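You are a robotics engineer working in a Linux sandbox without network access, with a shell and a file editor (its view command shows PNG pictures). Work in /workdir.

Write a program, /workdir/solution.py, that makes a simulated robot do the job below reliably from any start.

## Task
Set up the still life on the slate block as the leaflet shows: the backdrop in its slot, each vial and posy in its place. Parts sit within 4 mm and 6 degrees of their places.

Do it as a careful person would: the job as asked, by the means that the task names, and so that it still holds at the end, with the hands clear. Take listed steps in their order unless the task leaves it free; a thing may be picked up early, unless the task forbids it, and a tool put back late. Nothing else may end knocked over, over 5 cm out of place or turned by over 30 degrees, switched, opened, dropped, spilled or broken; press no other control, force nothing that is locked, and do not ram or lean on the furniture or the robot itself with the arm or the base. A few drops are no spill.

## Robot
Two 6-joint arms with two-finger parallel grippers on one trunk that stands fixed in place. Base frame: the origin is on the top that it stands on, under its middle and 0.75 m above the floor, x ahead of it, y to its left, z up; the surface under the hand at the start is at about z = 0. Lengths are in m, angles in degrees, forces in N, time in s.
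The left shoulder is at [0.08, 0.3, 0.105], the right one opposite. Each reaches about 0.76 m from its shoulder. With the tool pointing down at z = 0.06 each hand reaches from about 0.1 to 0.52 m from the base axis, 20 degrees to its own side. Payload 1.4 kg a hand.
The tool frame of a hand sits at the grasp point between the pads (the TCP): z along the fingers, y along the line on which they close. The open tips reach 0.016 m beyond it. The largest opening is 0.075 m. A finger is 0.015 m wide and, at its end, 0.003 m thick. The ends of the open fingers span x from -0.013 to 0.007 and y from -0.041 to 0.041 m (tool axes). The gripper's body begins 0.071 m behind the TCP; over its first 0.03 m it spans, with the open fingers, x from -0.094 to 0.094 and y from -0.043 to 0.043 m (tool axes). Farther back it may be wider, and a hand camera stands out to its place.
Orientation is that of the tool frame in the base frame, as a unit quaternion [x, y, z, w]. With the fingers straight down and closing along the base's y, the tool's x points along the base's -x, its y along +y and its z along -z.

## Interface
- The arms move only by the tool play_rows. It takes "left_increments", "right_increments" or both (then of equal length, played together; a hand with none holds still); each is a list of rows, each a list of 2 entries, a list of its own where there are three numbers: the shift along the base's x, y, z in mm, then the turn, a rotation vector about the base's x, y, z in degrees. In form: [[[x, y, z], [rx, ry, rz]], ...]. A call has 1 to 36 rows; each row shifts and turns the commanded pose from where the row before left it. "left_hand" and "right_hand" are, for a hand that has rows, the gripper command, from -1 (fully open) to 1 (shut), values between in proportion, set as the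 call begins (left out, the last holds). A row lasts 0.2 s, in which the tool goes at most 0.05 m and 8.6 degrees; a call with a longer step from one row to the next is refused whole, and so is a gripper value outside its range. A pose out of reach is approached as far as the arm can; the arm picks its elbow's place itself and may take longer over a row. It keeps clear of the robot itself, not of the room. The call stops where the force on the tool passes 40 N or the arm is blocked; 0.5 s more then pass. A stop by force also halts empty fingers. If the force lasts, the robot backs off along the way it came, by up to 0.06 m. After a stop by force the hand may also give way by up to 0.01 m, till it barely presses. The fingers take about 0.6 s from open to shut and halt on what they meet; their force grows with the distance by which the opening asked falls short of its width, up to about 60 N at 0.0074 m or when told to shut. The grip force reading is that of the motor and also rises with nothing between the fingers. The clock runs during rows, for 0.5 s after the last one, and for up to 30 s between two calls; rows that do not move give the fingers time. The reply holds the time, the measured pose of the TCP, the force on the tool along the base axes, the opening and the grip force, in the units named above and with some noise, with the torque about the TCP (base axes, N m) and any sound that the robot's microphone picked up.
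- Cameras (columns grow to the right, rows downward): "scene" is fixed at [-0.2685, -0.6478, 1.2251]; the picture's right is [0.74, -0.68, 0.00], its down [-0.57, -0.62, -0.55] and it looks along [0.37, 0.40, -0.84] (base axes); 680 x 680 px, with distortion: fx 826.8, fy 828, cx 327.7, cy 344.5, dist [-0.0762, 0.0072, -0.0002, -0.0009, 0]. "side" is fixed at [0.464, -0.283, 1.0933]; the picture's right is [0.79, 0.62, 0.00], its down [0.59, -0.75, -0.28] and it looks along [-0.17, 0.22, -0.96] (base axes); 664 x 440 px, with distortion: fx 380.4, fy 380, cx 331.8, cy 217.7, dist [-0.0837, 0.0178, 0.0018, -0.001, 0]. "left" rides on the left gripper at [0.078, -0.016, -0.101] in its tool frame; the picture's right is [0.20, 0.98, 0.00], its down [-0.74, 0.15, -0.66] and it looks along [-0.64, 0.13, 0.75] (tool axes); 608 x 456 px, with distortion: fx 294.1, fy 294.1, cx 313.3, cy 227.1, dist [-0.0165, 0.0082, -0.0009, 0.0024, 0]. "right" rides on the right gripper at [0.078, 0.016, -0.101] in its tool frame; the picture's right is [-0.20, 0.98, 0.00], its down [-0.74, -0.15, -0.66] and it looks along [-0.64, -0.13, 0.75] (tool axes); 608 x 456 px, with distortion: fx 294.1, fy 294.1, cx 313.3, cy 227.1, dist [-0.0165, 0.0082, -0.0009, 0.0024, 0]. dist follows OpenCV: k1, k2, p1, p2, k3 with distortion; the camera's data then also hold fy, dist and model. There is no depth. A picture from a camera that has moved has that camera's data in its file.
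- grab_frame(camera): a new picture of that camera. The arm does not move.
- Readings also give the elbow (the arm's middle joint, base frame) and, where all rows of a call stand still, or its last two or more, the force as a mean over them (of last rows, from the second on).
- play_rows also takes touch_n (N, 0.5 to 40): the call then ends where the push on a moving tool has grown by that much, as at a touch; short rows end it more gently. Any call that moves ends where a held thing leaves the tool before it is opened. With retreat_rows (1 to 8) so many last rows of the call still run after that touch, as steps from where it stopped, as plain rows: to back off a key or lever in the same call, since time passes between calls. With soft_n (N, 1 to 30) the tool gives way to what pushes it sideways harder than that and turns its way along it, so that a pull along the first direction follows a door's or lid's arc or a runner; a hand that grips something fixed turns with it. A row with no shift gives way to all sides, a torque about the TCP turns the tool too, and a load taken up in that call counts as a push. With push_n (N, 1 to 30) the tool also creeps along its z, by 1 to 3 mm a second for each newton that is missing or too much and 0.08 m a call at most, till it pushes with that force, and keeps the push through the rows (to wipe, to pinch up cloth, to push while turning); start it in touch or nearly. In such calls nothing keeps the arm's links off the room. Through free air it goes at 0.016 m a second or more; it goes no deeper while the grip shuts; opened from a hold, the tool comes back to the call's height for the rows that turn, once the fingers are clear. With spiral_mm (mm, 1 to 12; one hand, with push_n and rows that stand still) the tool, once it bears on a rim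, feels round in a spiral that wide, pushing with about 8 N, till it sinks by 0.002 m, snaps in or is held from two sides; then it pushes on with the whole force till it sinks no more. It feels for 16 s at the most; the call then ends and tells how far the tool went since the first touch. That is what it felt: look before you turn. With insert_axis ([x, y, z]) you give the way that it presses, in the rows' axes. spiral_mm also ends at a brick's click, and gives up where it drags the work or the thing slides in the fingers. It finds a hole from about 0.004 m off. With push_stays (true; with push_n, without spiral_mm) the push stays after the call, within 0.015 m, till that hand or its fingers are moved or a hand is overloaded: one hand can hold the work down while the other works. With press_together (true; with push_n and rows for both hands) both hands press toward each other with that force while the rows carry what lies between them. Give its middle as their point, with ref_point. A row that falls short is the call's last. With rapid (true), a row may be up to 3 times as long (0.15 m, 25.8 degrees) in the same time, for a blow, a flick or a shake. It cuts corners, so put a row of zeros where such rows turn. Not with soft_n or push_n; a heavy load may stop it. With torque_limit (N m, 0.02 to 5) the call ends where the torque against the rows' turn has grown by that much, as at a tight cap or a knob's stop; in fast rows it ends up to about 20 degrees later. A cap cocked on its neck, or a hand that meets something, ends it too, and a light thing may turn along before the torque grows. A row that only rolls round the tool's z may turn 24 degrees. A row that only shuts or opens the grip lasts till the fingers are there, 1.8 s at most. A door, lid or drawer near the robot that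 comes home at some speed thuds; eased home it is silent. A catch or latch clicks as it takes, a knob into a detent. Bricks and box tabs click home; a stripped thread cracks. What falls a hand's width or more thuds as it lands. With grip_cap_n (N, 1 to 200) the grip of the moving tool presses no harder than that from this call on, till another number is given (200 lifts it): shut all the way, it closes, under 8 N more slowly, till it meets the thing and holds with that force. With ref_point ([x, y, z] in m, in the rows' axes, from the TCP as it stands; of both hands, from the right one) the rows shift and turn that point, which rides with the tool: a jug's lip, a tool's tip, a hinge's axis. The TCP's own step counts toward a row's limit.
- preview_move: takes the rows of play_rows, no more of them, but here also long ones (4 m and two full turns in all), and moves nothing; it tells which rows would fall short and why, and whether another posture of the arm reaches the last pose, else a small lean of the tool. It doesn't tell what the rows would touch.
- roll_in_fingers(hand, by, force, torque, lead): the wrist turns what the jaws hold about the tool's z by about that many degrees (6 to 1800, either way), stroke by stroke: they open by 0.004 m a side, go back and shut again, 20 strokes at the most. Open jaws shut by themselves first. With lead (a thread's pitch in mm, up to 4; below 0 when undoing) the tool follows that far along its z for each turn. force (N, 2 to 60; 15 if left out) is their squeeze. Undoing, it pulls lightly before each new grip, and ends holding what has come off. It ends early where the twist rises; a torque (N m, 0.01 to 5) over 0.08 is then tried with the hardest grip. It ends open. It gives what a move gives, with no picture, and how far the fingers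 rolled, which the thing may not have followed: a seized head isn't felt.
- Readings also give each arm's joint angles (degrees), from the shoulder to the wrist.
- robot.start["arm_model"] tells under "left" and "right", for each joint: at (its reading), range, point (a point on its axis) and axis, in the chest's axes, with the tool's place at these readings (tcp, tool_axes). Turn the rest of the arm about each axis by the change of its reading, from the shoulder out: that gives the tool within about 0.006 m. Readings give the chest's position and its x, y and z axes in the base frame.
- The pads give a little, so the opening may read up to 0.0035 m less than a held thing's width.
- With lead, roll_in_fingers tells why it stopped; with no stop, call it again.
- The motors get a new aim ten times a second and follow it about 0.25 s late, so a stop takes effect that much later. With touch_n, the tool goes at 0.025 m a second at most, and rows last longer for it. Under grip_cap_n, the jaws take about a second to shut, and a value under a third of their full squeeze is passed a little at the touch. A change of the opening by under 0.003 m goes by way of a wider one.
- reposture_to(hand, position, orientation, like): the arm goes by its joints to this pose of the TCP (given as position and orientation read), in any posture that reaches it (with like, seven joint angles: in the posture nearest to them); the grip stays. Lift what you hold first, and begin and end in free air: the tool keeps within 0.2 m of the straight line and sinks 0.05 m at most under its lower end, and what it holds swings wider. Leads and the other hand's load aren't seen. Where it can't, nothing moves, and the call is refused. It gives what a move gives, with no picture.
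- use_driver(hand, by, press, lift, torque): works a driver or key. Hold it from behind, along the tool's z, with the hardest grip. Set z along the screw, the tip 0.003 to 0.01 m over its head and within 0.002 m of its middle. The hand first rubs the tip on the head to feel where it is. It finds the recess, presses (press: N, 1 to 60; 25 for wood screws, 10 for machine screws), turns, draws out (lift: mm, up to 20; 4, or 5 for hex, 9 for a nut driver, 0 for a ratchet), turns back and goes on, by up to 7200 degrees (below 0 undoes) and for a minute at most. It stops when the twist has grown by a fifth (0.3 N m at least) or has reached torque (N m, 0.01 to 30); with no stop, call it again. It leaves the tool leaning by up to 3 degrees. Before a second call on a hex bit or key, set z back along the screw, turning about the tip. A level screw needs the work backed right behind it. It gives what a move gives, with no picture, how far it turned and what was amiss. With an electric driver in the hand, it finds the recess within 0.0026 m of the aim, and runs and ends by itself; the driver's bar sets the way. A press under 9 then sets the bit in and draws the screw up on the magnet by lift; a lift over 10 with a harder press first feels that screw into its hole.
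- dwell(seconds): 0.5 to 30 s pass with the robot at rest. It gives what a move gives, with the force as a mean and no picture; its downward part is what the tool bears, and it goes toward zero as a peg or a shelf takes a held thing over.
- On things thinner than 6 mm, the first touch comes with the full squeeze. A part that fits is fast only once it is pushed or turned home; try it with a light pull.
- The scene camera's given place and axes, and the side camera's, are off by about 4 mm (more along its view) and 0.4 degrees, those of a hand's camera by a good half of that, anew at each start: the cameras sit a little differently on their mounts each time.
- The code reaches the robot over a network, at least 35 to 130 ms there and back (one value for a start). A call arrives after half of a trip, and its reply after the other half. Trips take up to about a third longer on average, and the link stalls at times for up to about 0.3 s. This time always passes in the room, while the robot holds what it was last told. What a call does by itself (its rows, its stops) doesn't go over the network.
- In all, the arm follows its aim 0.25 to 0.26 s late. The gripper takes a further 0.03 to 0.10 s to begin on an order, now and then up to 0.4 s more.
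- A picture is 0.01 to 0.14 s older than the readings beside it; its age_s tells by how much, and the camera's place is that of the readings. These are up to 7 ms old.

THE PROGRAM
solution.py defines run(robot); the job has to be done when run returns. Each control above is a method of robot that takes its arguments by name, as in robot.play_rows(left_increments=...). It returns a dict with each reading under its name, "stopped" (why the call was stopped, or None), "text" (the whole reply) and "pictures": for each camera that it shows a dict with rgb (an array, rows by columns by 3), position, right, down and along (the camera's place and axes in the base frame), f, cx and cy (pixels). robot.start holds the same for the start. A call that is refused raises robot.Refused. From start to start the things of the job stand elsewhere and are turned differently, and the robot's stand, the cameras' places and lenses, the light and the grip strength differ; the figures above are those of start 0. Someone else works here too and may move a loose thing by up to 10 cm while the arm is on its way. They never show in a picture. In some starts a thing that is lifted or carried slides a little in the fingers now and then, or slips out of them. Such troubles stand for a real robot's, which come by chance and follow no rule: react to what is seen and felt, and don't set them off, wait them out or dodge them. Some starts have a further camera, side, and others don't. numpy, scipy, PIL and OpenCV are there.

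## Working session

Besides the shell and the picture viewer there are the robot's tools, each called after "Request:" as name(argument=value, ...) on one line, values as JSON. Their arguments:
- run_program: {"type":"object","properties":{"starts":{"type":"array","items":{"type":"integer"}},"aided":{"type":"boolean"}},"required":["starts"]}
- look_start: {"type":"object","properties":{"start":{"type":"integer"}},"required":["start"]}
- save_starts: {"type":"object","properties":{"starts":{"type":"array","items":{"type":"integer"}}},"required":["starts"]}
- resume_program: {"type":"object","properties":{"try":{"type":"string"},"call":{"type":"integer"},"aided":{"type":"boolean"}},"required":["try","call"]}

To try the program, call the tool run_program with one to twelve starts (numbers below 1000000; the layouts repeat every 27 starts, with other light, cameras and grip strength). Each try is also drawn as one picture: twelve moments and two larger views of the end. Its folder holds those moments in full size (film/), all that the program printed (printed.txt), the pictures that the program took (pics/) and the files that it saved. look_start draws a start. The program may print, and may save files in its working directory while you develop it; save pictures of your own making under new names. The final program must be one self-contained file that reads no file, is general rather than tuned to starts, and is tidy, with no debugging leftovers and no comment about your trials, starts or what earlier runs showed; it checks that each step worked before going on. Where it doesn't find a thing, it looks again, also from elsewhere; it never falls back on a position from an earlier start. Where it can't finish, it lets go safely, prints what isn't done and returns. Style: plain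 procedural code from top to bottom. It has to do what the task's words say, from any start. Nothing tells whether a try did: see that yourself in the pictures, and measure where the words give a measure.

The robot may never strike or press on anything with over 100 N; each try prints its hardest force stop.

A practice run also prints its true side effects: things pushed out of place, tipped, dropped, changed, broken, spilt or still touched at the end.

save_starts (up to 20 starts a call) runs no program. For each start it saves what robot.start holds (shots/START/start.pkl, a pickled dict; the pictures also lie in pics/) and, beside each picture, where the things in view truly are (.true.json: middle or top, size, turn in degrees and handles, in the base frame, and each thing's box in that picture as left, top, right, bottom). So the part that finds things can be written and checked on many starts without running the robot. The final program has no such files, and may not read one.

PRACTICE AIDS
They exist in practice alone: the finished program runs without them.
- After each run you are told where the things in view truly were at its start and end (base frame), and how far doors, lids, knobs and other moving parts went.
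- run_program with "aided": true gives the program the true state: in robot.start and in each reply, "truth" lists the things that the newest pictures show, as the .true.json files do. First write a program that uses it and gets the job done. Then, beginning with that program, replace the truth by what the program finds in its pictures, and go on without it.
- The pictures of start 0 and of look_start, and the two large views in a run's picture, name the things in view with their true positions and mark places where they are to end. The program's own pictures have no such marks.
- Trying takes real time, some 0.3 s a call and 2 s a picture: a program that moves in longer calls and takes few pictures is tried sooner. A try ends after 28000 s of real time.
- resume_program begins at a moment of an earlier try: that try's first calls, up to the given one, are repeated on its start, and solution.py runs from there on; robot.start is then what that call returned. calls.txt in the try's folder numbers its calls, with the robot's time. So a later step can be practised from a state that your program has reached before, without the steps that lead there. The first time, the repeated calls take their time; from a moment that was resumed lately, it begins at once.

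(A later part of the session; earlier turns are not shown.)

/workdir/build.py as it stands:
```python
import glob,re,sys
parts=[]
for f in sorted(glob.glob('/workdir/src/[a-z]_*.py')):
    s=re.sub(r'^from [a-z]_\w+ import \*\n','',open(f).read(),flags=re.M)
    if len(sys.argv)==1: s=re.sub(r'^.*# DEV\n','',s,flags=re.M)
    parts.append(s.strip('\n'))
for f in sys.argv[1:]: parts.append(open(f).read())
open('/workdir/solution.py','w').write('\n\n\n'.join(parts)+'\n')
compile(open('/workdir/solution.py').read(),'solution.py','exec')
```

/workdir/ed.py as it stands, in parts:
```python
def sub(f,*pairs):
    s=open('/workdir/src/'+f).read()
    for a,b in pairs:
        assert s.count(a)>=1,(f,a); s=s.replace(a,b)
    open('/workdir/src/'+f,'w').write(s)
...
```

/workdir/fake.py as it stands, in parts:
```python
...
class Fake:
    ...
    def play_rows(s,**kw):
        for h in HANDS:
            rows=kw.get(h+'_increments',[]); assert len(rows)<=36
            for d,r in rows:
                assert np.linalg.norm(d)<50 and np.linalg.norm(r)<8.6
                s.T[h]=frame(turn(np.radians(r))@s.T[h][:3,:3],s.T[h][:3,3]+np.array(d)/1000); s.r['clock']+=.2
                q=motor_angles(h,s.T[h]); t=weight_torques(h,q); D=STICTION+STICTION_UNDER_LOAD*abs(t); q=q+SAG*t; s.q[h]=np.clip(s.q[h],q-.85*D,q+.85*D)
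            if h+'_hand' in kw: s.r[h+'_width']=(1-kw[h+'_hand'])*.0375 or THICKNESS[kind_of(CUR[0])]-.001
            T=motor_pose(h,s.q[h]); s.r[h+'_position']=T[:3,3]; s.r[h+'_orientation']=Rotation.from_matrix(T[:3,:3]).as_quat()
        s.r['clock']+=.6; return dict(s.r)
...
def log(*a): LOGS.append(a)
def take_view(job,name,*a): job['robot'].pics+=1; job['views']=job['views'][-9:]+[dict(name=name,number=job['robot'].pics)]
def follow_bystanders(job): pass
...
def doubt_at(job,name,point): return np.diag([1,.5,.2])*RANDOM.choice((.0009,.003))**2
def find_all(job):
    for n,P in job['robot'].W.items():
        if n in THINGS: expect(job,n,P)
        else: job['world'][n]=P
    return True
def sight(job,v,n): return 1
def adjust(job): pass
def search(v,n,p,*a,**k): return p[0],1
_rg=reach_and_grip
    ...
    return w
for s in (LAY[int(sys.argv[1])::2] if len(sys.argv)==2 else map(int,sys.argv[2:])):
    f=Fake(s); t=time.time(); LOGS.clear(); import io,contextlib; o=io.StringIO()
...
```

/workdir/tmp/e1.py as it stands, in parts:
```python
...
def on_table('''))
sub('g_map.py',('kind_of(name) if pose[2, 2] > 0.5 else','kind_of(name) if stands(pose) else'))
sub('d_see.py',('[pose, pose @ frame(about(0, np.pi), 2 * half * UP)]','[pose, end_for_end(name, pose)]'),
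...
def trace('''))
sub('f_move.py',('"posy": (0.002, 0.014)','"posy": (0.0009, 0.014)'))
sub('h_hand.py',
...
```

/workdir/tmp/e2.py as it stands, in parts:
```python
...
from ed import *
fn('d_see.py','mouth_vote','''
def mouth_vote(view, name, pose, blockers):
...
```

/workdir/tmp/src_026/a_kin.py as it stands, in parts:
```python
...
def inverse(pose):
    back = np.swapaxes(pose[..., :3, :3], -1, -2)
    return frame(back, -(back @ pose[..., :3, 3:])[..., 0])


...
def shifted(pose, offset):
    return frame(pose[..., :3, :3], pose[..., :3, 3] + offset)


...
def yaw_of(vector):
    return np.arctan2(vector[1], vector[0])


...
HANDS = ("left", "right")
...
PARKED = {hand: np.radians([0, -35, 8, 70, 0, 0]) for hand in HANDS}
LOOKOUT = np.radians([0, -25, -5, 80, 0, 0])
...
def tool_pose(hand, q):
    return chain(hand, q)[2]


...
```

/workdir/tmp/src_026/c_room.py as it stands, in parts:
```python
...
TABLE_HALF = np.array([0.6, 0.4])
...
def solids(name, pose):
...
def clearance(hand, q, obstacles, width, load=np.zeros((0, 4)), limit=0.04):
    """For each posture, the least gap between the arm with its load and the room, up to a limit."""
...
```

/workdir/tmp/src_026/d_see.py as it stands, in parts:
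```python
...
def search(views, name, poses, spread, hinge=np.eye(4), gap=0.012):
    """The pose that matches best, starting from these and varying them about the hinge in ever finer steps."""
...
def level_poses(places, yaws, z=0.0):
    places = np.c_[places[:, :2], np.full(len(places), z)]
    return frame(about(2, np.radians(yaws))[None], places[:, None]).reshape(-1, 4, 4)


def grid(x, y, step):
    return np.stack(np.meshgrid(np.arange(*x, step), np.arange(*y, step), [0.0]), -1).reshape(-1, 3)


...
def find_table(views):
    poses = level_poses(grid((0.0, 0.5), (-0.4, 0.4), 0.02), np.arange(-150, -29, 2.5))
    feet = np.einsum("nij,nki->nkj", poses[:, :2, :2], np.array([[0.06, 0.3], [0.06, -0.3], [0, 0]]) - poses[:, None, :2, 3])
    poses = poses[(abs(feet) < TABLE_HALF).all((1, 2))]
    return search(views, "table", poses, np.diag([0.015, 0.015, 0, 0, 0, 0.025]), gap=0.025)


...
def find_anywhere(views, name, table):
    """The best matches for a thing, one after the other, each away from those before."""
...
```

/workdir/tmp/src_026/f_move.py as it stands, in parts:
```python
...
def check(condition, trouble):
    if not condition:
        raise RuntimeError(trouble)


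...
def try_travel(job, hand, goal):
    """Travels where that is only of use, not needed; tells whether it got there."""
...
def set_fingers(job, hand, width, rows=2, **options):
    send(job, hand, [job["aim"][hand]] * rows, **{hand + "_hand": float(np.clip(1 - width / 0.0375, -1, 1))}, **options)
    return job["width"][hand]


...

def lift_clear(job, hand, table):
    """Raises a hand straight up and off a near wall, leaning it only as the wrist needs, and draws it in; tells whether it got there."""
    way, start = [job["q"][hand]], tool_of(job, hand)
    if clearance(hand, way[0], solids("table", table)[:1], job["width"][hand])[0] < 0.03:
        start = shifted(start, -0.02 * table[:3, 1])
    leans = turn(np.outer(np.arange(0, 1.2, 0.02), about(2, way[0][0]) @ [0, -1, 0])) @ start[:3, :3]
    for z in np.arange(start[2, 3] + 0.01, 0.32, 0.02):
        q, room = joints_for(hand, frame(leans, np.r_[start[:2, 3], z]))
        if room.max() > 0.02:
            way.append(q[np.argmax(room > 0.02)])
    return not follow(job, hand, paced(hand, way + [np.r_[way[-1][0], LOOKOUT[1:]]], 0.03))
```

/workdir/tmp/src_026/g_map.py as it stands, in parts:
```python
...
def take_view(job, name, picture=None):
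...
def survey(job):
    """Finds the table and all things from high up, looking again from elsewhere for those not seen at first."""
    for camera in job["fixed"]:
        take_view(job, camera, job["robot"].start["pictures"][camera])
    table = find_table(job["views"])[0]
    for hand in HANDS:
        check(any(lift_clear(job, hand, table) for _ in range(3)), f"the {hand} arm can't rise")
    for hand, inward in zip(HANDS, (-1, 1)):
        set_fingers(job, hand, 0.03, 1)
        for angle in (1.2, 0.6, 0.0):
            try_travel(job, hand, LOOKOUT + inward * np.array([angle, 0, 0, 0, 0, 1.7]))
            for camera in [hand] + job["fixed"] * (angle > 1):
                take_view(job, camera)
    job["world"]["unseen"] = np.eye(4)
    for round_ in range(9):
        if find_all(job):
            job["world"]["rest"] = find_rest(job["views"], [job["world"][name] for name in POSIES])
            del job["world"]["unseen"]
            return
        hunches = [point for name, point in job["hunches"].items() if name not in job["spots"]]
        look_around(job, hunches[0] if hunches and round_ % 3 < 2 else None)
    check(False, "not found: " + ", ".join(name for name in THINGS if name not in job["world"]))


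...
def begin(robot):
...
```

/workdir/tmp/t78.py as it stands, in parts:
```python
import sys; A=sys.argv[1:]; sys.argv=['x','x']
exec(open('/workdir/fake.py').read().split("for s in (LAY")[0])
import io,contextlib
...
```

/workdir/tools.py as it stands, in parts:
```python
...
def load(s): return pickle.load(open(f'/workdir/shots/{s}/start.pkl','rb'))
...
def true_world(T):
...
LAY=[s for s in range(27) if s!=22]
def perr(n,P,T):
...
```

```bash
cd /workdir && cp -r src tmp/src_027pre && cat > tmp/t80.py <<'E'
exec(open('/workdir/an.py').read())
import time
from tools import truth
class R:
    def __init__(s,n): s.start=load(n)
def wide(views):
    poses = level_poses(grid((0.0, 0.62), (-0.4, 0.4), 0.02), np.arange(-150, 16, 2.5))
    feet = np.einsum("nij,nki->nkj", poses[:, :2, :2], np.array([[0.06, 0.3], [0.06, -0.3], [0, 0]]) - poses[:, None, :2, 3])
    poses = poses[(abs(feet) < TABLE_HALF).all((1, 2))]
    return search(views, "table", poses, np.diag([0.015, 0.015, 0, 0, 0, 0.025]), gap=0.025)
S=sorted(map(int,os.listdir('/workdir/shots')))
for s in S[int(sys.argv[1])::2]:
    job=begin(R(s))
    for c in job['fixed']: take_view(job,c,job['robot'].start['pictures'][c])
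    a,sa=find_table(job['views']); b,sb=wide(job['views'])
    W=true_world(s); L=inverse(b)@W['leaflet'] if 'leaflet' in W else np.eye(4)
    print(s,s%27,len(job['fixed']),(b[:2,3]*1000).round(),np.degrees(yaw_of(b[:3,0])).round(1),'%.2f old %.2f d %.0f'%(sb,sa,1000*np.linalg.norm((a-b)[:3,3])),'leaflet',(L[:2,3]*1000).round(),np.degrees(yaw_of(L[:3,0])).round(),'L',np.round(job['robot'].start['left_position'],2),flush=True)
E
(OMP_NUM_THREADS=1 python tmp/t80.py 0 > tmp/o0.txt 2>&1 &  OMP_NUM_THREADS=1 python tmp/t80.py 1 > tmp/o1.txt 2>&1; wait); sort -n tmp/o0.txt tmp/o1.txt
```

```text
0 0 2 [ 345. -187.] -90.0 0.48 old 0.46 d 14 leaflet [ 50. 263.] -7.0 L [0.4  0.29 0.11]
1 1 2 [ 303. -104.] -45.6 0.42 old 0.42 d 0 leaflet [ 18. 261.] -0.0 L [0.31 0.29 0.18]
2 2 2 [ 329. -194.] -45.3 0.43 old 0.43 d 0 leaflet [ 43. 283.] 1.0 L [0.3  0.24 0.12]
3 3 2 [ 373. -162.] -45.1 0.39 old 0.39 d 0 leaflet [  9. 287.] 0.0 L [0.3  0.24 0.12]
4 4 2 [ 368. -172.] -45.1 0.31 old 0.31 d 0 leaflet [116. 265.] 1.0 L [0.39 0.22 0.13]
5 5 2 [ 299. -155.] -44.7 0.43 old 0.43 d 3 leaflet [ 62. 281.] -0.0 L [0.3  0.24 0.12]
6 6 2 [ 378. -170.] -45.7 0.37 old 0.37 d 1 leaflet [-87. 272.] 1.0 L [0.31 0.29 0.18]
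7 7 2 [ 372. -176.] -44.6 0.47 old 0.46 d 1 leaflet [ 12. 289.] -1.0 L [0.3  0.24 0.13]
8 8 2 [ 346. -184.] -89.9 0.40 old 0.40 d 0 leaflet [0. 0.] 0.0 L [0.4  0.29 0.11]
9 9 2 [ 341. -174.] -90.1 0.52 old 0.51 d 1 leaflet [ 45. 267.] 7.0 L [0.4  0.29 0.12]
10 10 2 [ 345. -188.] -89.7 0.47 old 0.47 d 0 leaflet [-23. 272.] -3.0 L [0.4  0.29 0.11]
11 11 2 [ 350. -189.] -89.9 0.53 old 0.53 d 0 leaflet [0. 0.] 0.0 L [0.4  0.29 0.11]
12 12 2 [ 378. -171.] -45.1 0.43 old 0.43 d 0 leaflet [ -2. 262.] -4.0 L [0.3  0.24 0.13]
13 13 2 [ 304. -129.] -89.5 0.30 old 0.30 d 0 leaflet [ 35. 277.] -1.0 L [0.4  0.3  0.11]
14 14 2 [ 346. -185.] -89.9 0.46 old 0.48 d 1 leaflet [ 88. 238.] -1.0 L [0.4  0.29 0.11]
15 15 2 [345.  14.] -89.4 0.44 old 0.44 d 0 leaflet [-27. 283.] 0.0 L [0.32 0.29 0.15]
16 16 2 [241. -89.] -90.1 0.42 old 0.41 d 0 leaflet [ 29. 276.] 3.0 L [0.39 0.22 0.13]
17 17 2 [ 374. -161.] -44.8 0.38 old 0.40 d 2 leaflet [ 73. 272.] -2.0 L [0.39 0.22 0.13]
18 18 2 [337. -99.] -89.7 0.32 old 0.32 d 0 leaflet [0. 0.] 0.0 L [0.4  0.29 0.11]
19 19 2 [346. -81.] -89.7 0.45 old 0.45 d 0 leaflet [ 54. 265.] -3.0 L [0.31 0.29 0.13]
20 20 2 [ 371. -171.] -44.7 0.43 old 0.43 d 0 leaflet [  2. 278.] 2.0 L [0.3  0.24 0.13]
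21 21 2 [ 345. -208.] -45.0 0.42 old 0.41 d 1 leaflet [ 60. 260.] 2.0 L [0.3  0.24 0.14]
23 23 2 [ 341. -185.] -90.4 0.38 old 0.38 d 1 leaflet [ 63. 281.] 3.0 L [0.4  0.3  0.12]
24 24 2 [ 378. -165.] -45.2 0.51 old 0.51 d 0 leaflet [-54. 266.] -1.0 L [0.31 0.29 0.18]
25 25 2 [ 371. -175.] -44.7 0.34 old 0.33 d 0 leaflet [-66. 288.] -2.0 L [0.31 0.29 0.18]
26 26 2 [348. 116.] -89.6 0.41 old 0.41 d 0 leaflet [0. 0.] 0.0 L [0.18 0.62 0.12]
27 0 2 [ 344. -172.] -90.0 0.49 old 0.50 d 0 leaflet [ 65. 264.] -7.0 L [0.4  0.29 0.11]
28 1 2 [301. -92.] -44.6 0.42 old 0.42 d 0 leaflet [ 32. 254.] -1.0 L [0.31 0.29 0.18]
29 2 2 [ 347. -210.] -45.5 0.41 old 0.41 d 1 leaflet [ 18. 282.] 2.0 L [0.3  0.24 0.12]
30 3 2 [ 378. -167.] -45.1 0.39 old 0.39 d 1 leaflet [  2. 287.] 0.0 L [0.3  0.24 0.12]
31 4 2 [ 375. -173.] -45.5 0.44 old 0.44 d 0 leaflet [110. 261.] 1.0 L [0.39 0.22 0.13]
32 5 2 [ 312. -170.] -44.7 0.38 old 0.38 d 0 leaflet [ 42. 282.] -0.0 L [0.3  0.24 0.12]
33 6 2 [ 379. -174.] -45.4 0.44 old 0.45 d 1 leaflet [-89. 275.] 0.0 L [0.31 0.29 0.18]
34 7 2 [ 374. -164.] -44.9 0.40 old 0.43 d 4 leaflet [ 17. 278.] -1.0 L [0.3  0.24 0.13]
35 8 2 [ 342. -187.] -89.5 0.49 old 0.49 d 0 leaflet [0. 0.] 0.0 L [0.4  0.29 0.11]
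36 9 2 [ 349. -186.] -89.9 0.45 old 0.45 d 0 leaflet [ 34. 258.] 7.0 L [0.4  0.29 0.12]
37 10 2 [ 345. -188.] -89.9 0.39 old 0.39 d 0 leaflet [-24. 272.] -3.0 L [0.4  0.29 0.11]
38 11 2 [ 340. -185.] -89.9 0.46 old 0.47 d 0 leaflet [0. 0.] 0.0 L [0.4  0.3  0.11]
39 12 2 [ 380. -172.] -45.5 0.42 old 0.42 d 1 leaflet [ -6. 262.] -4.0 L [0.3  0.24 0.13]
100 19 2 [347. -74.] -89.3 0.35 old 0.36 d 0 leaflet [ 63. 263.] -4.0 L [0.31 0.29 0.13]
184 22 2 [479.  47.] 0.0 0.35 old 0.19 d 284 leaflet [ 39. 250.] 5.0 L [0.31 0.3  0.29]
238 22 2 [481.  32.] 0.0 0.45 old 0.24 d 360 leaflet [ 46. 272.] 3.0 L [0.39 0.22 0.12]
751 22 2 [481.  42.] 0.2 0.45 old 0.34 d 290 leaflet [ 39. 260.] 3.0 L [0.31 0.3  0.29]
777 21 2 [ 345. -202.] -45.1 0.42 old 0.42 d 1 leaflet [ 64. 256.] 2.0 L [0.3  0.24 0.14]
1001 2 2 [ 347. -208.] -45.2 0.40 old 0.40 d 1 leaflet [ 20. 280.] 1.0 L [0.3  0.24 0.12]
2002 4 2 [ 379. -172.] -44.4 0.45 old 0.45 d 0 leaflet [113. 256.] 0.0 L [0.39 0.22 0.13]
5003 8 2 [ 341. -204.] -89.5 0.44 old 0.44 d 0 leaflet [0. 0.] 0.0 L [0.4  0.29 0.11]
10004 14 2 [ 345. -193.] -90.4 0.42 old 0.42 d 3 leaflet [ 79. 239.] -1.0 L [0.4  0.29 0.11]
50005 1 2 [ 300. -100.] -44.9 0.54 old 0.54 d 1 leaflet [ 26. 260.] -1.0 L [0.31 0.29 0.18]
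123456 12 2 [ 377. -171.] -45.2 0.38 old 0.39 d 2 leaflet [ -3. 263.] -4.0 L [0.3  0.24 0.13]
654321 3 2 [ 374. -164.] -45.0 0.43 old 0.43 d 0 leaflet [  7. 288.] -0.0 L [0.3  0.24 0.12]
999999 0 2 [ 346. -185.] -89.6 0.51 old 0.51 d 0 leaflet [ 54. 262.] -7.0 L [0.4  0.29 0.11]
```

```bash
cd /workdir && python - <<'E'
from ed import *
sub('d_see.py',('grid((0.0, 0.5), (-0.4, 0.4), 0.02), np.arange(-150, -29, 2.5))','grid((0.0, 0.6), (-0.4, 0.4), 0.02), np.arange(-155, 21, 2.5))'))
E
cat > tmp/t81.py <<'E'
exec(open('/workdir/an.py').read())
from tools import truth
class R:
    def __init__(s,n): s.start=load(n)
TB=pickle.load(open('/workdir/tmp/tables1.pkl','rb'))
for s in (184,238,751):
    job=begin(R(s))
    for c in job['fixed']: take_view(job,c,job['robot'].start['pictures'][c])
    TB[s]={'table':find_table(job['views'])[0]}
    W=true_world(s); print(s,{n:(np.r_[P[:2,3]*1000].round().astype(int).tolist()) for n,P in W.items()})
    print(np.degrees(job['q']['left']),np.degrees(job['q']['right']))
    L=next(find_anywhere(job['views'],'leaflet',TB[s]['table'])); print('leaflet err',perr('leaflet',L,W['leaflet']))
pickle.dump(TB,open('/workdir/tmp/tables1.pkl','wb'))
E
python tmp/t81.py; cat src/i_run.py
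```

```text
184 {'block': [377, 27], 'board': [133, 151], 'green': [262, 158], 'pink': [575, 29], 'blue': [328, -117], 'yellow': [579, -41], 'orange': [119, -37], 'teal': [570, 99], 'leaflet': [518, 297], 'holder': [133, 153], 'rest': [605, 31]}
[  0.02  -8.56 -16.    86.65   0.29  -0.73] [  0.57  25.45 -16.62  81.96   0.7    0.91]
leaflet err (np.float64(3.121736351594049), np.float64(0.77582682834041))
238 {'block': [377, 27], 'board': [133, 151], 'green': [262, 158], 'pink': [575, 29], 'blue': [328, -117], 'yellow': [579, -41], 'orange': [119, -37], 'teal': [570, 99], 'leaflet': [527, 304], 'holder': [133, 153], 'rest': [605, 31]}
[-12.33  26.32 -17.16  82.65   0.77 -12.68] [  0.59  25.27 -14.19  79.72   0.7    0.93]
leaflet err (np.float64(4.960372039853518), np.float64(0.7728456330130595))
751 {'block': [377, 27], 'board': [133, 151], 'green': [262, 158], 'pink': [575, 29], 'blue': [328, -117], 'yellow': [579, -41], 'orange': [119, -37], 'teal': [570, 99], 'leaflet': [519, 302], 'holder': [133, 153], 'rest': [605, 31]}
[ -0.69  -9.17 -15.85  86.65  -0.45   0.15] [  0.54  25.37 -16.43  81.86   0.7    0.88]
leaflet err (np.float64(4.626759859120233), np.float64(0.054860637025313956))
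from h_hand import *
# ---------------------------------------------------------------- the job

STEPS = (("board",), VIALS, POSIES)
MOST_STRAIGHTENINGS, MOST_MISHAPS, MOST_ROUNDS = 7, 10, 90


def lost_things(job):
    known = {*job["spots"], *job["done"], *(name for name, _ in job["held"].values())}
    return [name for name in THINGS if name not in known]


def find_lost(job, views):
    """Searches these views for what has been moved or has fallen; tells whether everything is known again."""
    table, rest = job["world"]["table"], solids("rest", job["world"]["rest"])
    for name in lost_things(job):
        if name == "block":
            more = [(job["world"][name], None), (find_near(views, name, job["world"][name])[0], None)]
        else:
            more = [(place_of(name, job["world"]["block"]), SEATED_DOUBT[kind_of(name)])]
        if name in COLUMN:
            more += [(pose, None) for pose in find_fallen(views, name, table)
                     if name in VIALS or in_sight(pose[:3, 3], apply(pose, POSY_HEAD * UP), rest)]
        if find(job, name, views, more):
            log("FOUND", name, job["world"][name][:3, 3] * 1000, job["world"][name][:3, 2], "true err", true_error(job, name))  # DEV
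            if name == "block":
                job["world"].update({part: place_of(part, job["world"][name]) for part in job["done"]})
            elif np.linalg.norm(off_place(job, name)) < 0.015:
                del job["spots"][name]
                job["done"].add(name)
            job["unconfirmed"].add(name)
    return not lost_things(job)


def follow_bystanders(job):
    """Notes where the leaflet and the stem rest are now, should the newest pictures show them moved."""
    views = list({view["name"]: view for view in job["views"]}.values())
    for name in ("leaflet", "rest"):
        (old_score,), (in_view,) = match(views, name, job["world"][name][None], 0.008)
        if in_view > 0.8 and old_score < 0.1:
            pose, score = find_near(views, name, job["world"][name])
            log("  BYSTANDER", name, round(score, 2), round(old_score, 2), mm(pose, job["world"][name])[[0, 1, 5]])  # DEV
            if score > old_score + 0.25:
                job["world"][name] = pose


def look_for_lost(job):
    cameras = job["fixed"] + list(HANDS)
    if lost_things(job):
        glance(job, cameras)
    return find_lost(job, job["views"][-len(cameras):])


def hunt(job):
    """Looks from other sides: where a lost thing was, where it seems to be now, and all over the table."""
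    first, name = job["views"][-1]["number"], lost_things(job)[0]
    job["world"]["unseen"] = frame(position=-0.14 * UP * (name in COLUMN))
    try:
        for near in [job["world"][name][:3, 3]] * 2 + [None] * 2:
            look_around(job, job["hunches"].pop(lost_things(job)[0], near))
            if find_lost(job, [view for view in job["views"] if view["number"] > first]):
                break
    finally:
        del job["world"]["unseen"]


def back_off(job, hand):
    """Lifts a held part clear, or takes an empty hand away from what it was at and parks it."""
    if hand in job["held"]:
        name, grip = job["held"][hand]
        for _ in range(4):
            gap = clearance(hand, job["q"][hand], obstacles_for(job, hand, [name]), job["width"][hand], load_of(name, grip))[0]
            if gap < 0 and joints_for(hand, shifted(tool_of(job, hand), 0.025 * UP))[1] > -0.02:
                rise(job, hand, 0.025)
        return
    if hand in job["exit"]:
        width, leave = job["exit"].pop(hand)
        set_fingers(job, hand, width)
        q, room = joints_for(hand, tool_of(job, hand) @ leave)
        if room > -0.05 and clearance(hand, q, obstacles_for(job, hand, lost_things(job)), width)[0] > -0.003:
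            glide(job, hand, tool_of(job, hand) @ leave)
    park(job, hand)


def drop_lost_holds(job):
    job["held"] = {hand: hold for hand, hold in job["held"].items() if holding(job, hand)}


def recover(job):
    """After a trouble: gets the hands clear and finds again, also from elsewhere, what is not where it was."""
    take_readings(job, job["robot"].dwell(seconds=1.5))
    drop_lost_holds(job)
    job["hunches"].clear()
    look_for_lost(job)
    for hand in sorted(HANDS, key=lambda hand: hand in job["exit"]):
        back_off(job, hand)
    if not look_for_lost(job):
        for hand in job["held"]:
            hold_out(job, hand)
        hunt(job)
    check(not lost_things(job), "not found: " + ", ".join(map(title_of, lost_things(job))))
    while job["unconfirmed"]:
        confirm(job, job["unconfirmed"].pop())
    for hand in list(job["held"]):
        show(job, hand)


def crooked_parts(job):
    return [name for name in THINGS
            if name in job["done"] and job["straightened"][name] < MOST_STRAIGHTENINGS and crookedness(job, name) > 1]


def work_on(job):
    """Does the next piece of the job; tells whether nothing is left to do."""
    check(not lost_things(job), "to be found again: " + ", ".join(map(title_of, lost_things(job))))
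    waiting = next(filter(None, ([name for name in names if name not in job["done"]] for names in STEPS)), [])
    if not job["calibrated"]:
        calibrate(job)
    elif job["held"]:
        bring(job, next(iter(job["held"].values()))[0])
    elif crooked_parts(job):
        straighten(job, crooked_parts(job)[0])
    elif waiting:
        follow_bystanders(job)
        bring(job, next_part(parked(job), waiting) if len(waiting) > 1 else waiting[0])
    else:
        for hand in HANDS:
            park(job, hand)
        for name in ("board",) + POSIES:
            review(job, name)
        return not crooked_parts(job)
    if waiting and set(waiting) <= set(VIALS) & job["done"]:
        review(job, "board")
    return False


def put_away(job):
    """Puts down whatever is still held, and parks the hands."""
    drop_lost_holds(job)
    for hand in sorted(HANDS, key=lambda hand: hand in job["exit"]):
        back_off(job, hand)
        if hand in job["held"]:
            lay_aside(job, hand)
            park(job, hand)


def attempt(job, action):
    """Runs an action; gives its result and the trouble that ended it, if any."""
    try:
        return action(job), None
    except Exception as trouble:
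        log("TROUBLE", trouble, [f.name for f in traceback.extract_tb(trouble.__traceback__)][1:-1], "" if isinstance(trouble, RuntimeError) else "BUG " + traceback.format_exc()); save(job, "trouble")  # DEV
        print(trouble)
        return None, trouble


def run(robot):
    robot = Wrap(robot)  # DEV
    job = begin(robot)
    trouble = attempt(job, survey)[1]
    most_done = 0
    for _ in range(MOST_ROUNDS if not lost_things(job) else 0):
        trouble = trouble and attempt(job, recover)[1]
        finished, trouble = (False, trouble) if trouble else attempt(job, work_on)
        job["mishaps"] = 0 if len(job["done"]) > most_done else job["mishaps"] + bool(trouble)
        most_done = max(most_done, len(job["done"]))
        if finished or job["mishaps"] > MOST_MISHAPS:
            break
    for _ in range(3):
        if not attempt(job, put_away)[1]:
            break
    missing = [title_of(name) for name in THINGS[1:] if name not in job["done"] or np.hypot(*off_place(job, name)[:2]) > 0.004]
    print("Not in its place: " + ", ".join(missing) if missing else "The still life is set up.")
    log("END", *[(name, true_offset(name)) for name in THINGS[1:]]); save(job, "end")  # DEV
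```

```bash
cd /workdir && python build.py dev.py && cat > tmp/t82.py <<'E'
# clearance along the survey's first moves, against the true room
import sys
S=list(map(int,sys.argv[1:])); src=open('/workdir/fake.py').read().split('for s in (LAY')[0]; exec(src.replace('def take_view','def _tv').replace('def search','def _se').replace('def find_all','def _fa').replace('def sight','def _si').replace('def adjust','def _ad'))
_take=take_view
def take_view(job,name,pic=None):
    if pic: return _take(job,name,pic)
def find_all(job): raise KeyboardInterrupt
for s in S:
    f=Fake(s); job=begin(f); rec=[]; pr=f.play_rows
    def play(**kw):
        for h in HANDS:
            rows=kw.get(h+'_increments',[])
            for r in rows:
                out=pr(**{**kw,h+'_increments':[r]})
                rec.append((h,sys._getframe(3).f_code.co_name,[1000*clearance(h,f.q[h],solids(n,f.W[n]),f.r[h+'_width'],limit=.1)[0] for n in ('leaflet','table','board')],tool_pose(h,f.q[h])[:3,3]*1000))
        return out
    f.play_rows=play
    g0=[1000*clearance('left',f.q['left'],solids(n,f.W[n]),.075,limit=.1)[0] for n in ('leaflet','table','board')]
    try: survey(job)
    except KeyboardInterrupt: pass
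    print(s,s%27,'start',np.round(g0),*[(h[0],w[:4],np.min([r[2] for r in rec if r[:2]==(h,w)],0).round().astype(int).tolist()) for h in HANDS for w in ('lift_clear','travel')],'parked',np.round([1000*clearance('left',PARKED['left'],solids(n,f.W[n]),.03,limit=.1)[0] for n in ('leaflet','table')]),flush=True)
    if os.environ.get('V'): [print(r[0][0],r[1][:4],np.round(r[2]),r[3].round()) for r in rec if r[0]=='left']
E
python tmp/t82.py 184 238 751 4 17 16; V=1 python tmp/t82.py 238 | head -30;  V=1 python tmp/t82.py 184 | head -16
```

```text
184 22 start [ 9. 80. 80.] ('l', 'lift', [16, 81, 81]) ('l', 'trav', [39, 17, 70]) ('r', 'lift', [85, 85, 85]) ('r', 'trav', [88, 88, 88]) parked [28. 64.]
238 22 start [ -6. 100.  83.] ('l', 'lift', [-1, 67, 83]) ('l', 'trav', [88, 1, 68]) ('r', 'lift', [85, 85, 85]) ('r', 'trav', [88, 88, 88]) parked [43. 64.]
751 22 start [ 9. 80. 80.] ('l', 'lift', [17, 81, 81]) ('l', 'trav', [49, 10, 70]) ('r', 'lift', [85, 85, 85]) ('r', 'trav', [88, 88, 88]) parked [36. 64.]
4 4 start [51.  7. 48.] ('l', 'lift', [50, 19, 38]) ('l', 'trav', [88, 51, 66]) ('r', 'lift', [85, 85, 85]) ('r', 'trav', [88, 88, 88]) parked [64. 36.]
17 17 start [  4.  17. 100.] ('l', 'lift', [3, 29, 87]) ('l', 'trav', [88, 56, 88]) ('r', 'lift', [86, 86, 86]) ('r', 'trav', [88, 88, 88]) parked [64. 40.]
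16 16 start [ 70. 100.   6.] ('l', 'lift', [72, 87, 5]) ('l', 'trav', [88, 88, 88]) ('r', 'lift', [76, 76, 76]) ('r', 'trav', [88, 88, 88]) parked [64. 64.]
238 22 start [ -6. 100.  83.] ('l', 'lift', [-1, 67, 83]) ('l', 'trav', [88, 1, 68]) ('r', 'lift', [85, 85, 85]) ('r', 'trav', [88, 88, 88]) parked [43. 64.]
l lift [-1. 96. 84.] [389. 221. 133.]
l lift [11. 95. 83.] [389. 221. 157.]
l lift [23. 95. 86.] [389. 221. 184.]
l lift [36. 94. 92.] [389. 221. 210.]
l lift [48. 96. 96.] [389. 221. 234.]
l lift [61. 95. 95.] [388. 221. 261.]
l lift [74. 95. 95.] [388. 221. 287.]
l lift [86. 96. 96.] [389. 221. 311.]
l lift [82. 92. 97.] [365. 227. 318.]
l lift [77. 86. 97.] [339. 234. 320.]
l lift [70. 79. 98.] [313. 242. 318.]
l lift [62. 73. 93.] [288. 249. 314.]
l lift [61. 69. 89.] [272. 253. 309.]
l lift [61. 67. 87.] [267. 255. 306.]
l lift [61. 67. 87.] [267. 255. 306.]
l lift [61. 67. 87.] [267. 255. 306.]
l surv [81. 67. 87.] [267. 255. 306.]
l trav [88. 64. 88.] [264. 245. 306.]
l trav [88. 58. 88.] [258. 225. 307.]
l trav [88. 50. 86.] [250. 201. 308.]
l trav [88. 43. 79.] [239. 178. 310.]
l trav [88. 36. 71.] [227. 157. 312.]
l trav [88. 29. 68.] [213. 136. 315.]
l trav [88. 23. 72.] [197. 118. 318.]
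l trav [88. 18. 81.] [181. 101. 322.]
l trav [88. 13. 88.] [164.  85. 326.]
l trav [88.  8. 88.] [145.  72. 330.]
l trav [88.  4. 88.] [126.  60. 335.]
l trav [88.  2. 88.] [114.  54. 337.]
184 22 start [ 9. 80. 80.] ('l', 'lift', [16, 81, 81]) ('l', 'trav', [39, 17, 70]) ('r', 'lift', [85, 85, 85]) ('r', 'trav', [88, 88, 88]) parked [28. 64.]
l lift [16. 81. 81.] [312. 300. 298.]
l lift [32. 84. 84.] [312. 300. 314.]
l lift [36. 87. 87.] [301. 301. 317.]
l lift [33. 88. 88.] [285. 300. 312.]
l lift [34. 88. 88.] [275. 300. 308.]
l lift [34. 87. 87.] [271. 300. 306.]
l lift [34. 87. 87.] [271. 300. 306.]
l lift [34. 87. 87.] [271. 300. 306.]
l surv [35. 87. 87.] [271. 300. 306.]
l trav [39. 88. 88.] [271. 288. 306.]
l trav [56. 88. 88.] [269. 264. 307.]
l trav [83. 81. 88.] [264. 235. 308.]
l trav [88. 71. 88.] [255. 207. 310.]
l trav [88. 62. 85.] [244. 180. 312.]
l trav [88. 53. 72.] [230. 155. 315.]
```

```bash
cd /workdir && python - <<'E'
from ed import *
sub('g_map.py',('''    table = find_table(job["views"])[0]
    for hand in HANDS:
        check(any(lift_clear(job, hand, table) for _ in range(3)), f"the {hand} arm can't rise")
    for hand, inward in zip(HANDS, (-1, 1)):
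        set_fingers(job, hand, 0.03, 1)
        for angle in (1.2, 0.6, 0.0):
            try_travel(job, hand, LOOKOUT + inward * np.array([angle, 0, 0, 0, 0, 1.7]))
            for camera in [hand] + job["fixed"] * (angle > 1):
                take_view(job, camera)
''','''    job["world"]["table"] = find_table(job["views"])[0]
    for hand in HANDS:
        check(any(lift_clear(job, hand) for _ in range(3)), f"the {hand} arm can't rise")
    for hand, inward in zip(HANDS, (-1, 1)):
        set_fingers(job, hand, 0.03, 1)
        sweep = LOOKOUT + inward * np.linspace([1.2, 0, 0, 0, 0, 1.7], [0, 0, 0, 0, 0, 1.7], 13)
        sweep = sweep[np.argmax(wall_gap(job, hand, sweep) > 0.025):]
        for k in (0, len(sweep) // 2, -1):
            try_travel(job, hand, sweep[k])
            for camera in [hand] + job["fixed"] * (k == 0):
                take_view(job, camera)
'''))
sub('f_move.py',('''def lift_clear(job, hand, table):''','''def wall_gap(job, hand, postures):
    return clearance(hand, postures, solids("table", job["world"]["table"])[:2], job["width"][hand])


def lift_clear(job, hand):'''),
('''    if clearance(hand, way[0], solids("table", table)[:1], job["width"][hand])[0] < 0.03:
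        start = shifted(start, -0.02 * table[:3, 1])''','''    if wall_gap(job, hand, way[0])[0] < 0.03:
        start = shifted(start, -0.02 * job["world"]["table"][:3, 1])'''))
E
python build.py dev.py && python tmp/t82.py 184 238 751 1 2 3 4 5 6 7 12 17 20 21 24 25 26 15 && cat tmp/t78.py && grep -n "def find_table" fake.py fake2.py
```

```text
184 22 start [ 9. 80. 80.] ('l', 'lift', [16, 81, 81]) ('l', 'trav', [39, 25, 73]) ('r', 'lift', [85, 85, 85]) ('r', 'trav', [88, 88, 88]) parked [28. 64.]
238 22 start [ -6. 100.  83.] ('l', 'lift', [-1, 67, 83]) ('l', 'trav', [85, 35, 80]) ('r', 'lift', [85, 85, 85]) ('r', 'trav', [88, 88, 88]) parked [43. 64.]
751 22 start [ 9. 80. 80.] ('l', 'lift', [17, 81, 81]) ('l', 'trav', [47, 29, 76]) ('r', 'lift', [85, 85, 85]) ('r', 'trav', [88, 88, 88]) parked [36. 64.]
1 1 start [26. 47. 81.] ('l', 'lift', [30, 47, 83]) ('l', 'trav', [88, 88, 71]) ('r', 'lift', [85, 85, 85]) ('r', 'trav', [88, 88, 88]) parked [64. 64.]
2 2 start [32. 11. 34.] ('l', 'lift', [30, 24, 17]) ('l', 'trav', [88, 52, 66]) ('r', 'lift', [85, 85, 85]) ('r', 'trav', [88, 88, 88]) parked [64. 47.]
3 3 start [14. 63. -2.] ('l', 'lift', [20, 60, 4]) ('l', 'trav', [88, 49, 66]) ('r', 'lift', [84, 84, 84]) ('r', 'trav', [88, 88, 88]) parked [64. 33.]
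4 4 start [51.  7. 48.] ('l', 'lift', [50, 19, 38]) ('l', 'trav', [88, 51, 66]) ('r', 'lift', [85, 85, 85]) ('r', 'trav', [88, 88, 88]) parked [64. 36.]
5 5 start [ 7. 19. 81.] ('l', 'lift', [6, 32, 78]) ('l', 'trav', [88, 54, 75]) ('r', 'lift', [85, 85, 85]) ('r', 'trav', [88, 88, 88]) parked [64. 64.]
6 6 start [33. 57. 81.] ('l', 'lift', [38, 57, 83]) ('l', 'trav', [88, 47, 68]) ('r', 'lift', [85, 85, 85]) ('r', 'trav', [88, 88, 88]) parked [64. 32.]
7 7 start [25. 46. 36.] ('l', 'lift', [32, 47, 40]) ('l', 'trav', [88, 49, 70]) ('r', 'lift', [86, 86, 86]) ('r', 'trav', [88, 88, 88]) parked [64. 32.]
12 12 start [12. 61. 70.] ('l', 'lift', [19, 58, 71]) ('l', 'trav', [88, 47, 70]) ('r', 'lift', [85, 85, 85]) ('r', 'trav', [88, 88, 88]) parked [64. 31.]
17 17 start [  4.  17. 100.] ('l', 'lift', [3, 29, 87]) ('l', 'trav', [88, 56, 88]) ('r', 'lift', [86, 86, 86]) ('r', 'trav', [88, 88, 88]) parked [64. 40.]
20 20 start [ 5. 54. 51.] ('l', 'lift', [14, 54, 53]) ('l', 'trav', [88, 51, 68]) ('r', 'lift', [85, 85, 85]) ('r', 'trav', [88, 88, 88]) parked [64. 35.]
21 21 start [77. 10. 27.] ('l', 'lift', [76, 22, 10]) ('l', 'trav', [88, 46, 66]) ('r', 'lift', [87, 87, 87]) ('r', 'trav', [88, 88, 88]) parked [64. 29.]
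24 24 start [49. 57. 80.] ('l', 'lift', [53, 57, 82]) ('l', 'trav', [88, 50, 74]) ('r', 'lift', [85, 85, 85]) ('r', 'trav', [88, 88, 88]) parked [64. 35.]
25 25 start [52. 42. 80.] ('l', 'lift', [56, 41, 82]) ('l', 'trav', [88, 49, 86]) ('r', 'lift', [85, 85, 85]) ('r', 'trav', [88, 88, 88]) parked [64. 32.]
26 26 start [100. 100. 100.] ('l', 'lift', [87, 87, 87]) ('l', 'trav', [88, 88, 88]) ('r', 'lift', [85, 85, 85]) ('r', 'trav', [88, 54, 88]) parked [64. 64.]
15 15 start [80. 80.  3.] ('l', 'lift', [74, 74, 10]) ('l', 'trav', [88, 88, 88]) ('r', 'lift', [85, 85, 85]) ('r', 'trav', [88, 88, 88]) parked [64. 64.]
import sys; A=sys.argv[1:]; sys.argv=['x','x']
exec(open('/workdir/fake.py').read().split("for s in (LAY")[0])
import io,contextlib
RANDOM=np.random.default_rng(int(A[0]))
for s in map(int,A[1:]):
    f=Fake(s); LOGS.clear(); o=io.StringIO()
    with contextlib.redirect_stdout(o): run(f)
    print(s,o.getvalue().strip().split('\n')[-1][:30],' '.join('%s:%d%s'%(a[1][:2],a[2]*1000,'*' if a[5] is not None else '') if a[0]=='PLAN' else 'H%d'%(a[1]*1000) if a[0]=='HANDOVER' else '!'+str(a[1])[:30] for a in LOGS if a[0] in('TROUBLE','HANDOVER') or a[0]=='PLAN' and a[4]!='held'),flush=True)
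```

```bash
cd /workdir && (OMP_NUM_THREADS=1 timeout 550 python tmp/t78.py 1 184 751 > tmp/o0.txt 2>&1 & OMP_NUM_THREADS=1 timeout 550 python tmp/t78.py 2 238 184 > tmp/o1.txt 2>&1; wait); cat tmp/o0.txt tmp/o1.txt
```

```text
184 Not in its place: yellow posy bo:11 H17 bl:19 or:19 gr:10* gr:10 te:10* te:12 pi:7* pi:10 !no grip brings the yellow posy !no grip brings the yellow posy !no grip brings the yellow posy !no grip brings the yellow posy !no grip brings the yellow posy !no grip brings the yellow posy !no grip brings the yellow posy !no grip brings the yellow posy !no grip brings the yellow posy !no grip brings the yellow posy !no grip brings the yellow posy
751 Not in its place: yellow posy bo:11 H16 bl:19 or:19 gr:10* gr:10 te:10* te:12 pi:7* pi:10 !no grip brings the yellow posy !no grip brings the yellow posy !no grip brings the yellow posy !no grip brings the yellow posy !no grip brings the yellow posy !no grip brings the yellow posy !no grip brings the yellow posy !no grip brings the yellow posy !no grip brings the yellow posy !no grip brings the yellow posy !no grip brings the yellow posy
238 Not in its place: yellow posy bo:11 H18 bl:19 or:19 gr:10* gr:10 te:10* te:12 pi:7* pi:10 !no grip brings the yellow posy !no grip brings the yellow posy !no grip brings the yellow posy !no grip brings the yellow posy !no grip brings the yellow posy !no grip brings the yellow posy !no grip brings the yellow posy !no grip brings the yellow posy !no grip brings the yellow posy !no grip brings the yellow posy !no grip brings the yellow posy
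184 Not in its place: yellow posy bo:11 H17 bl:19 or:19 gr:10* gr:10 te:10* te:12 pi:7* pi:12 !no grip brings the yellow posy !no grip brings the yellow posy !no grip brings the yellow posy !no grip brings the yellow posy !no grip brings the yellow posy !no grip brings the yellow posy !no grip brings the yellow posy !no grip brings the yellow posy !no grip brings the yellow posy !no grip brings the yellow posy !no grip brings the yellow posy
```

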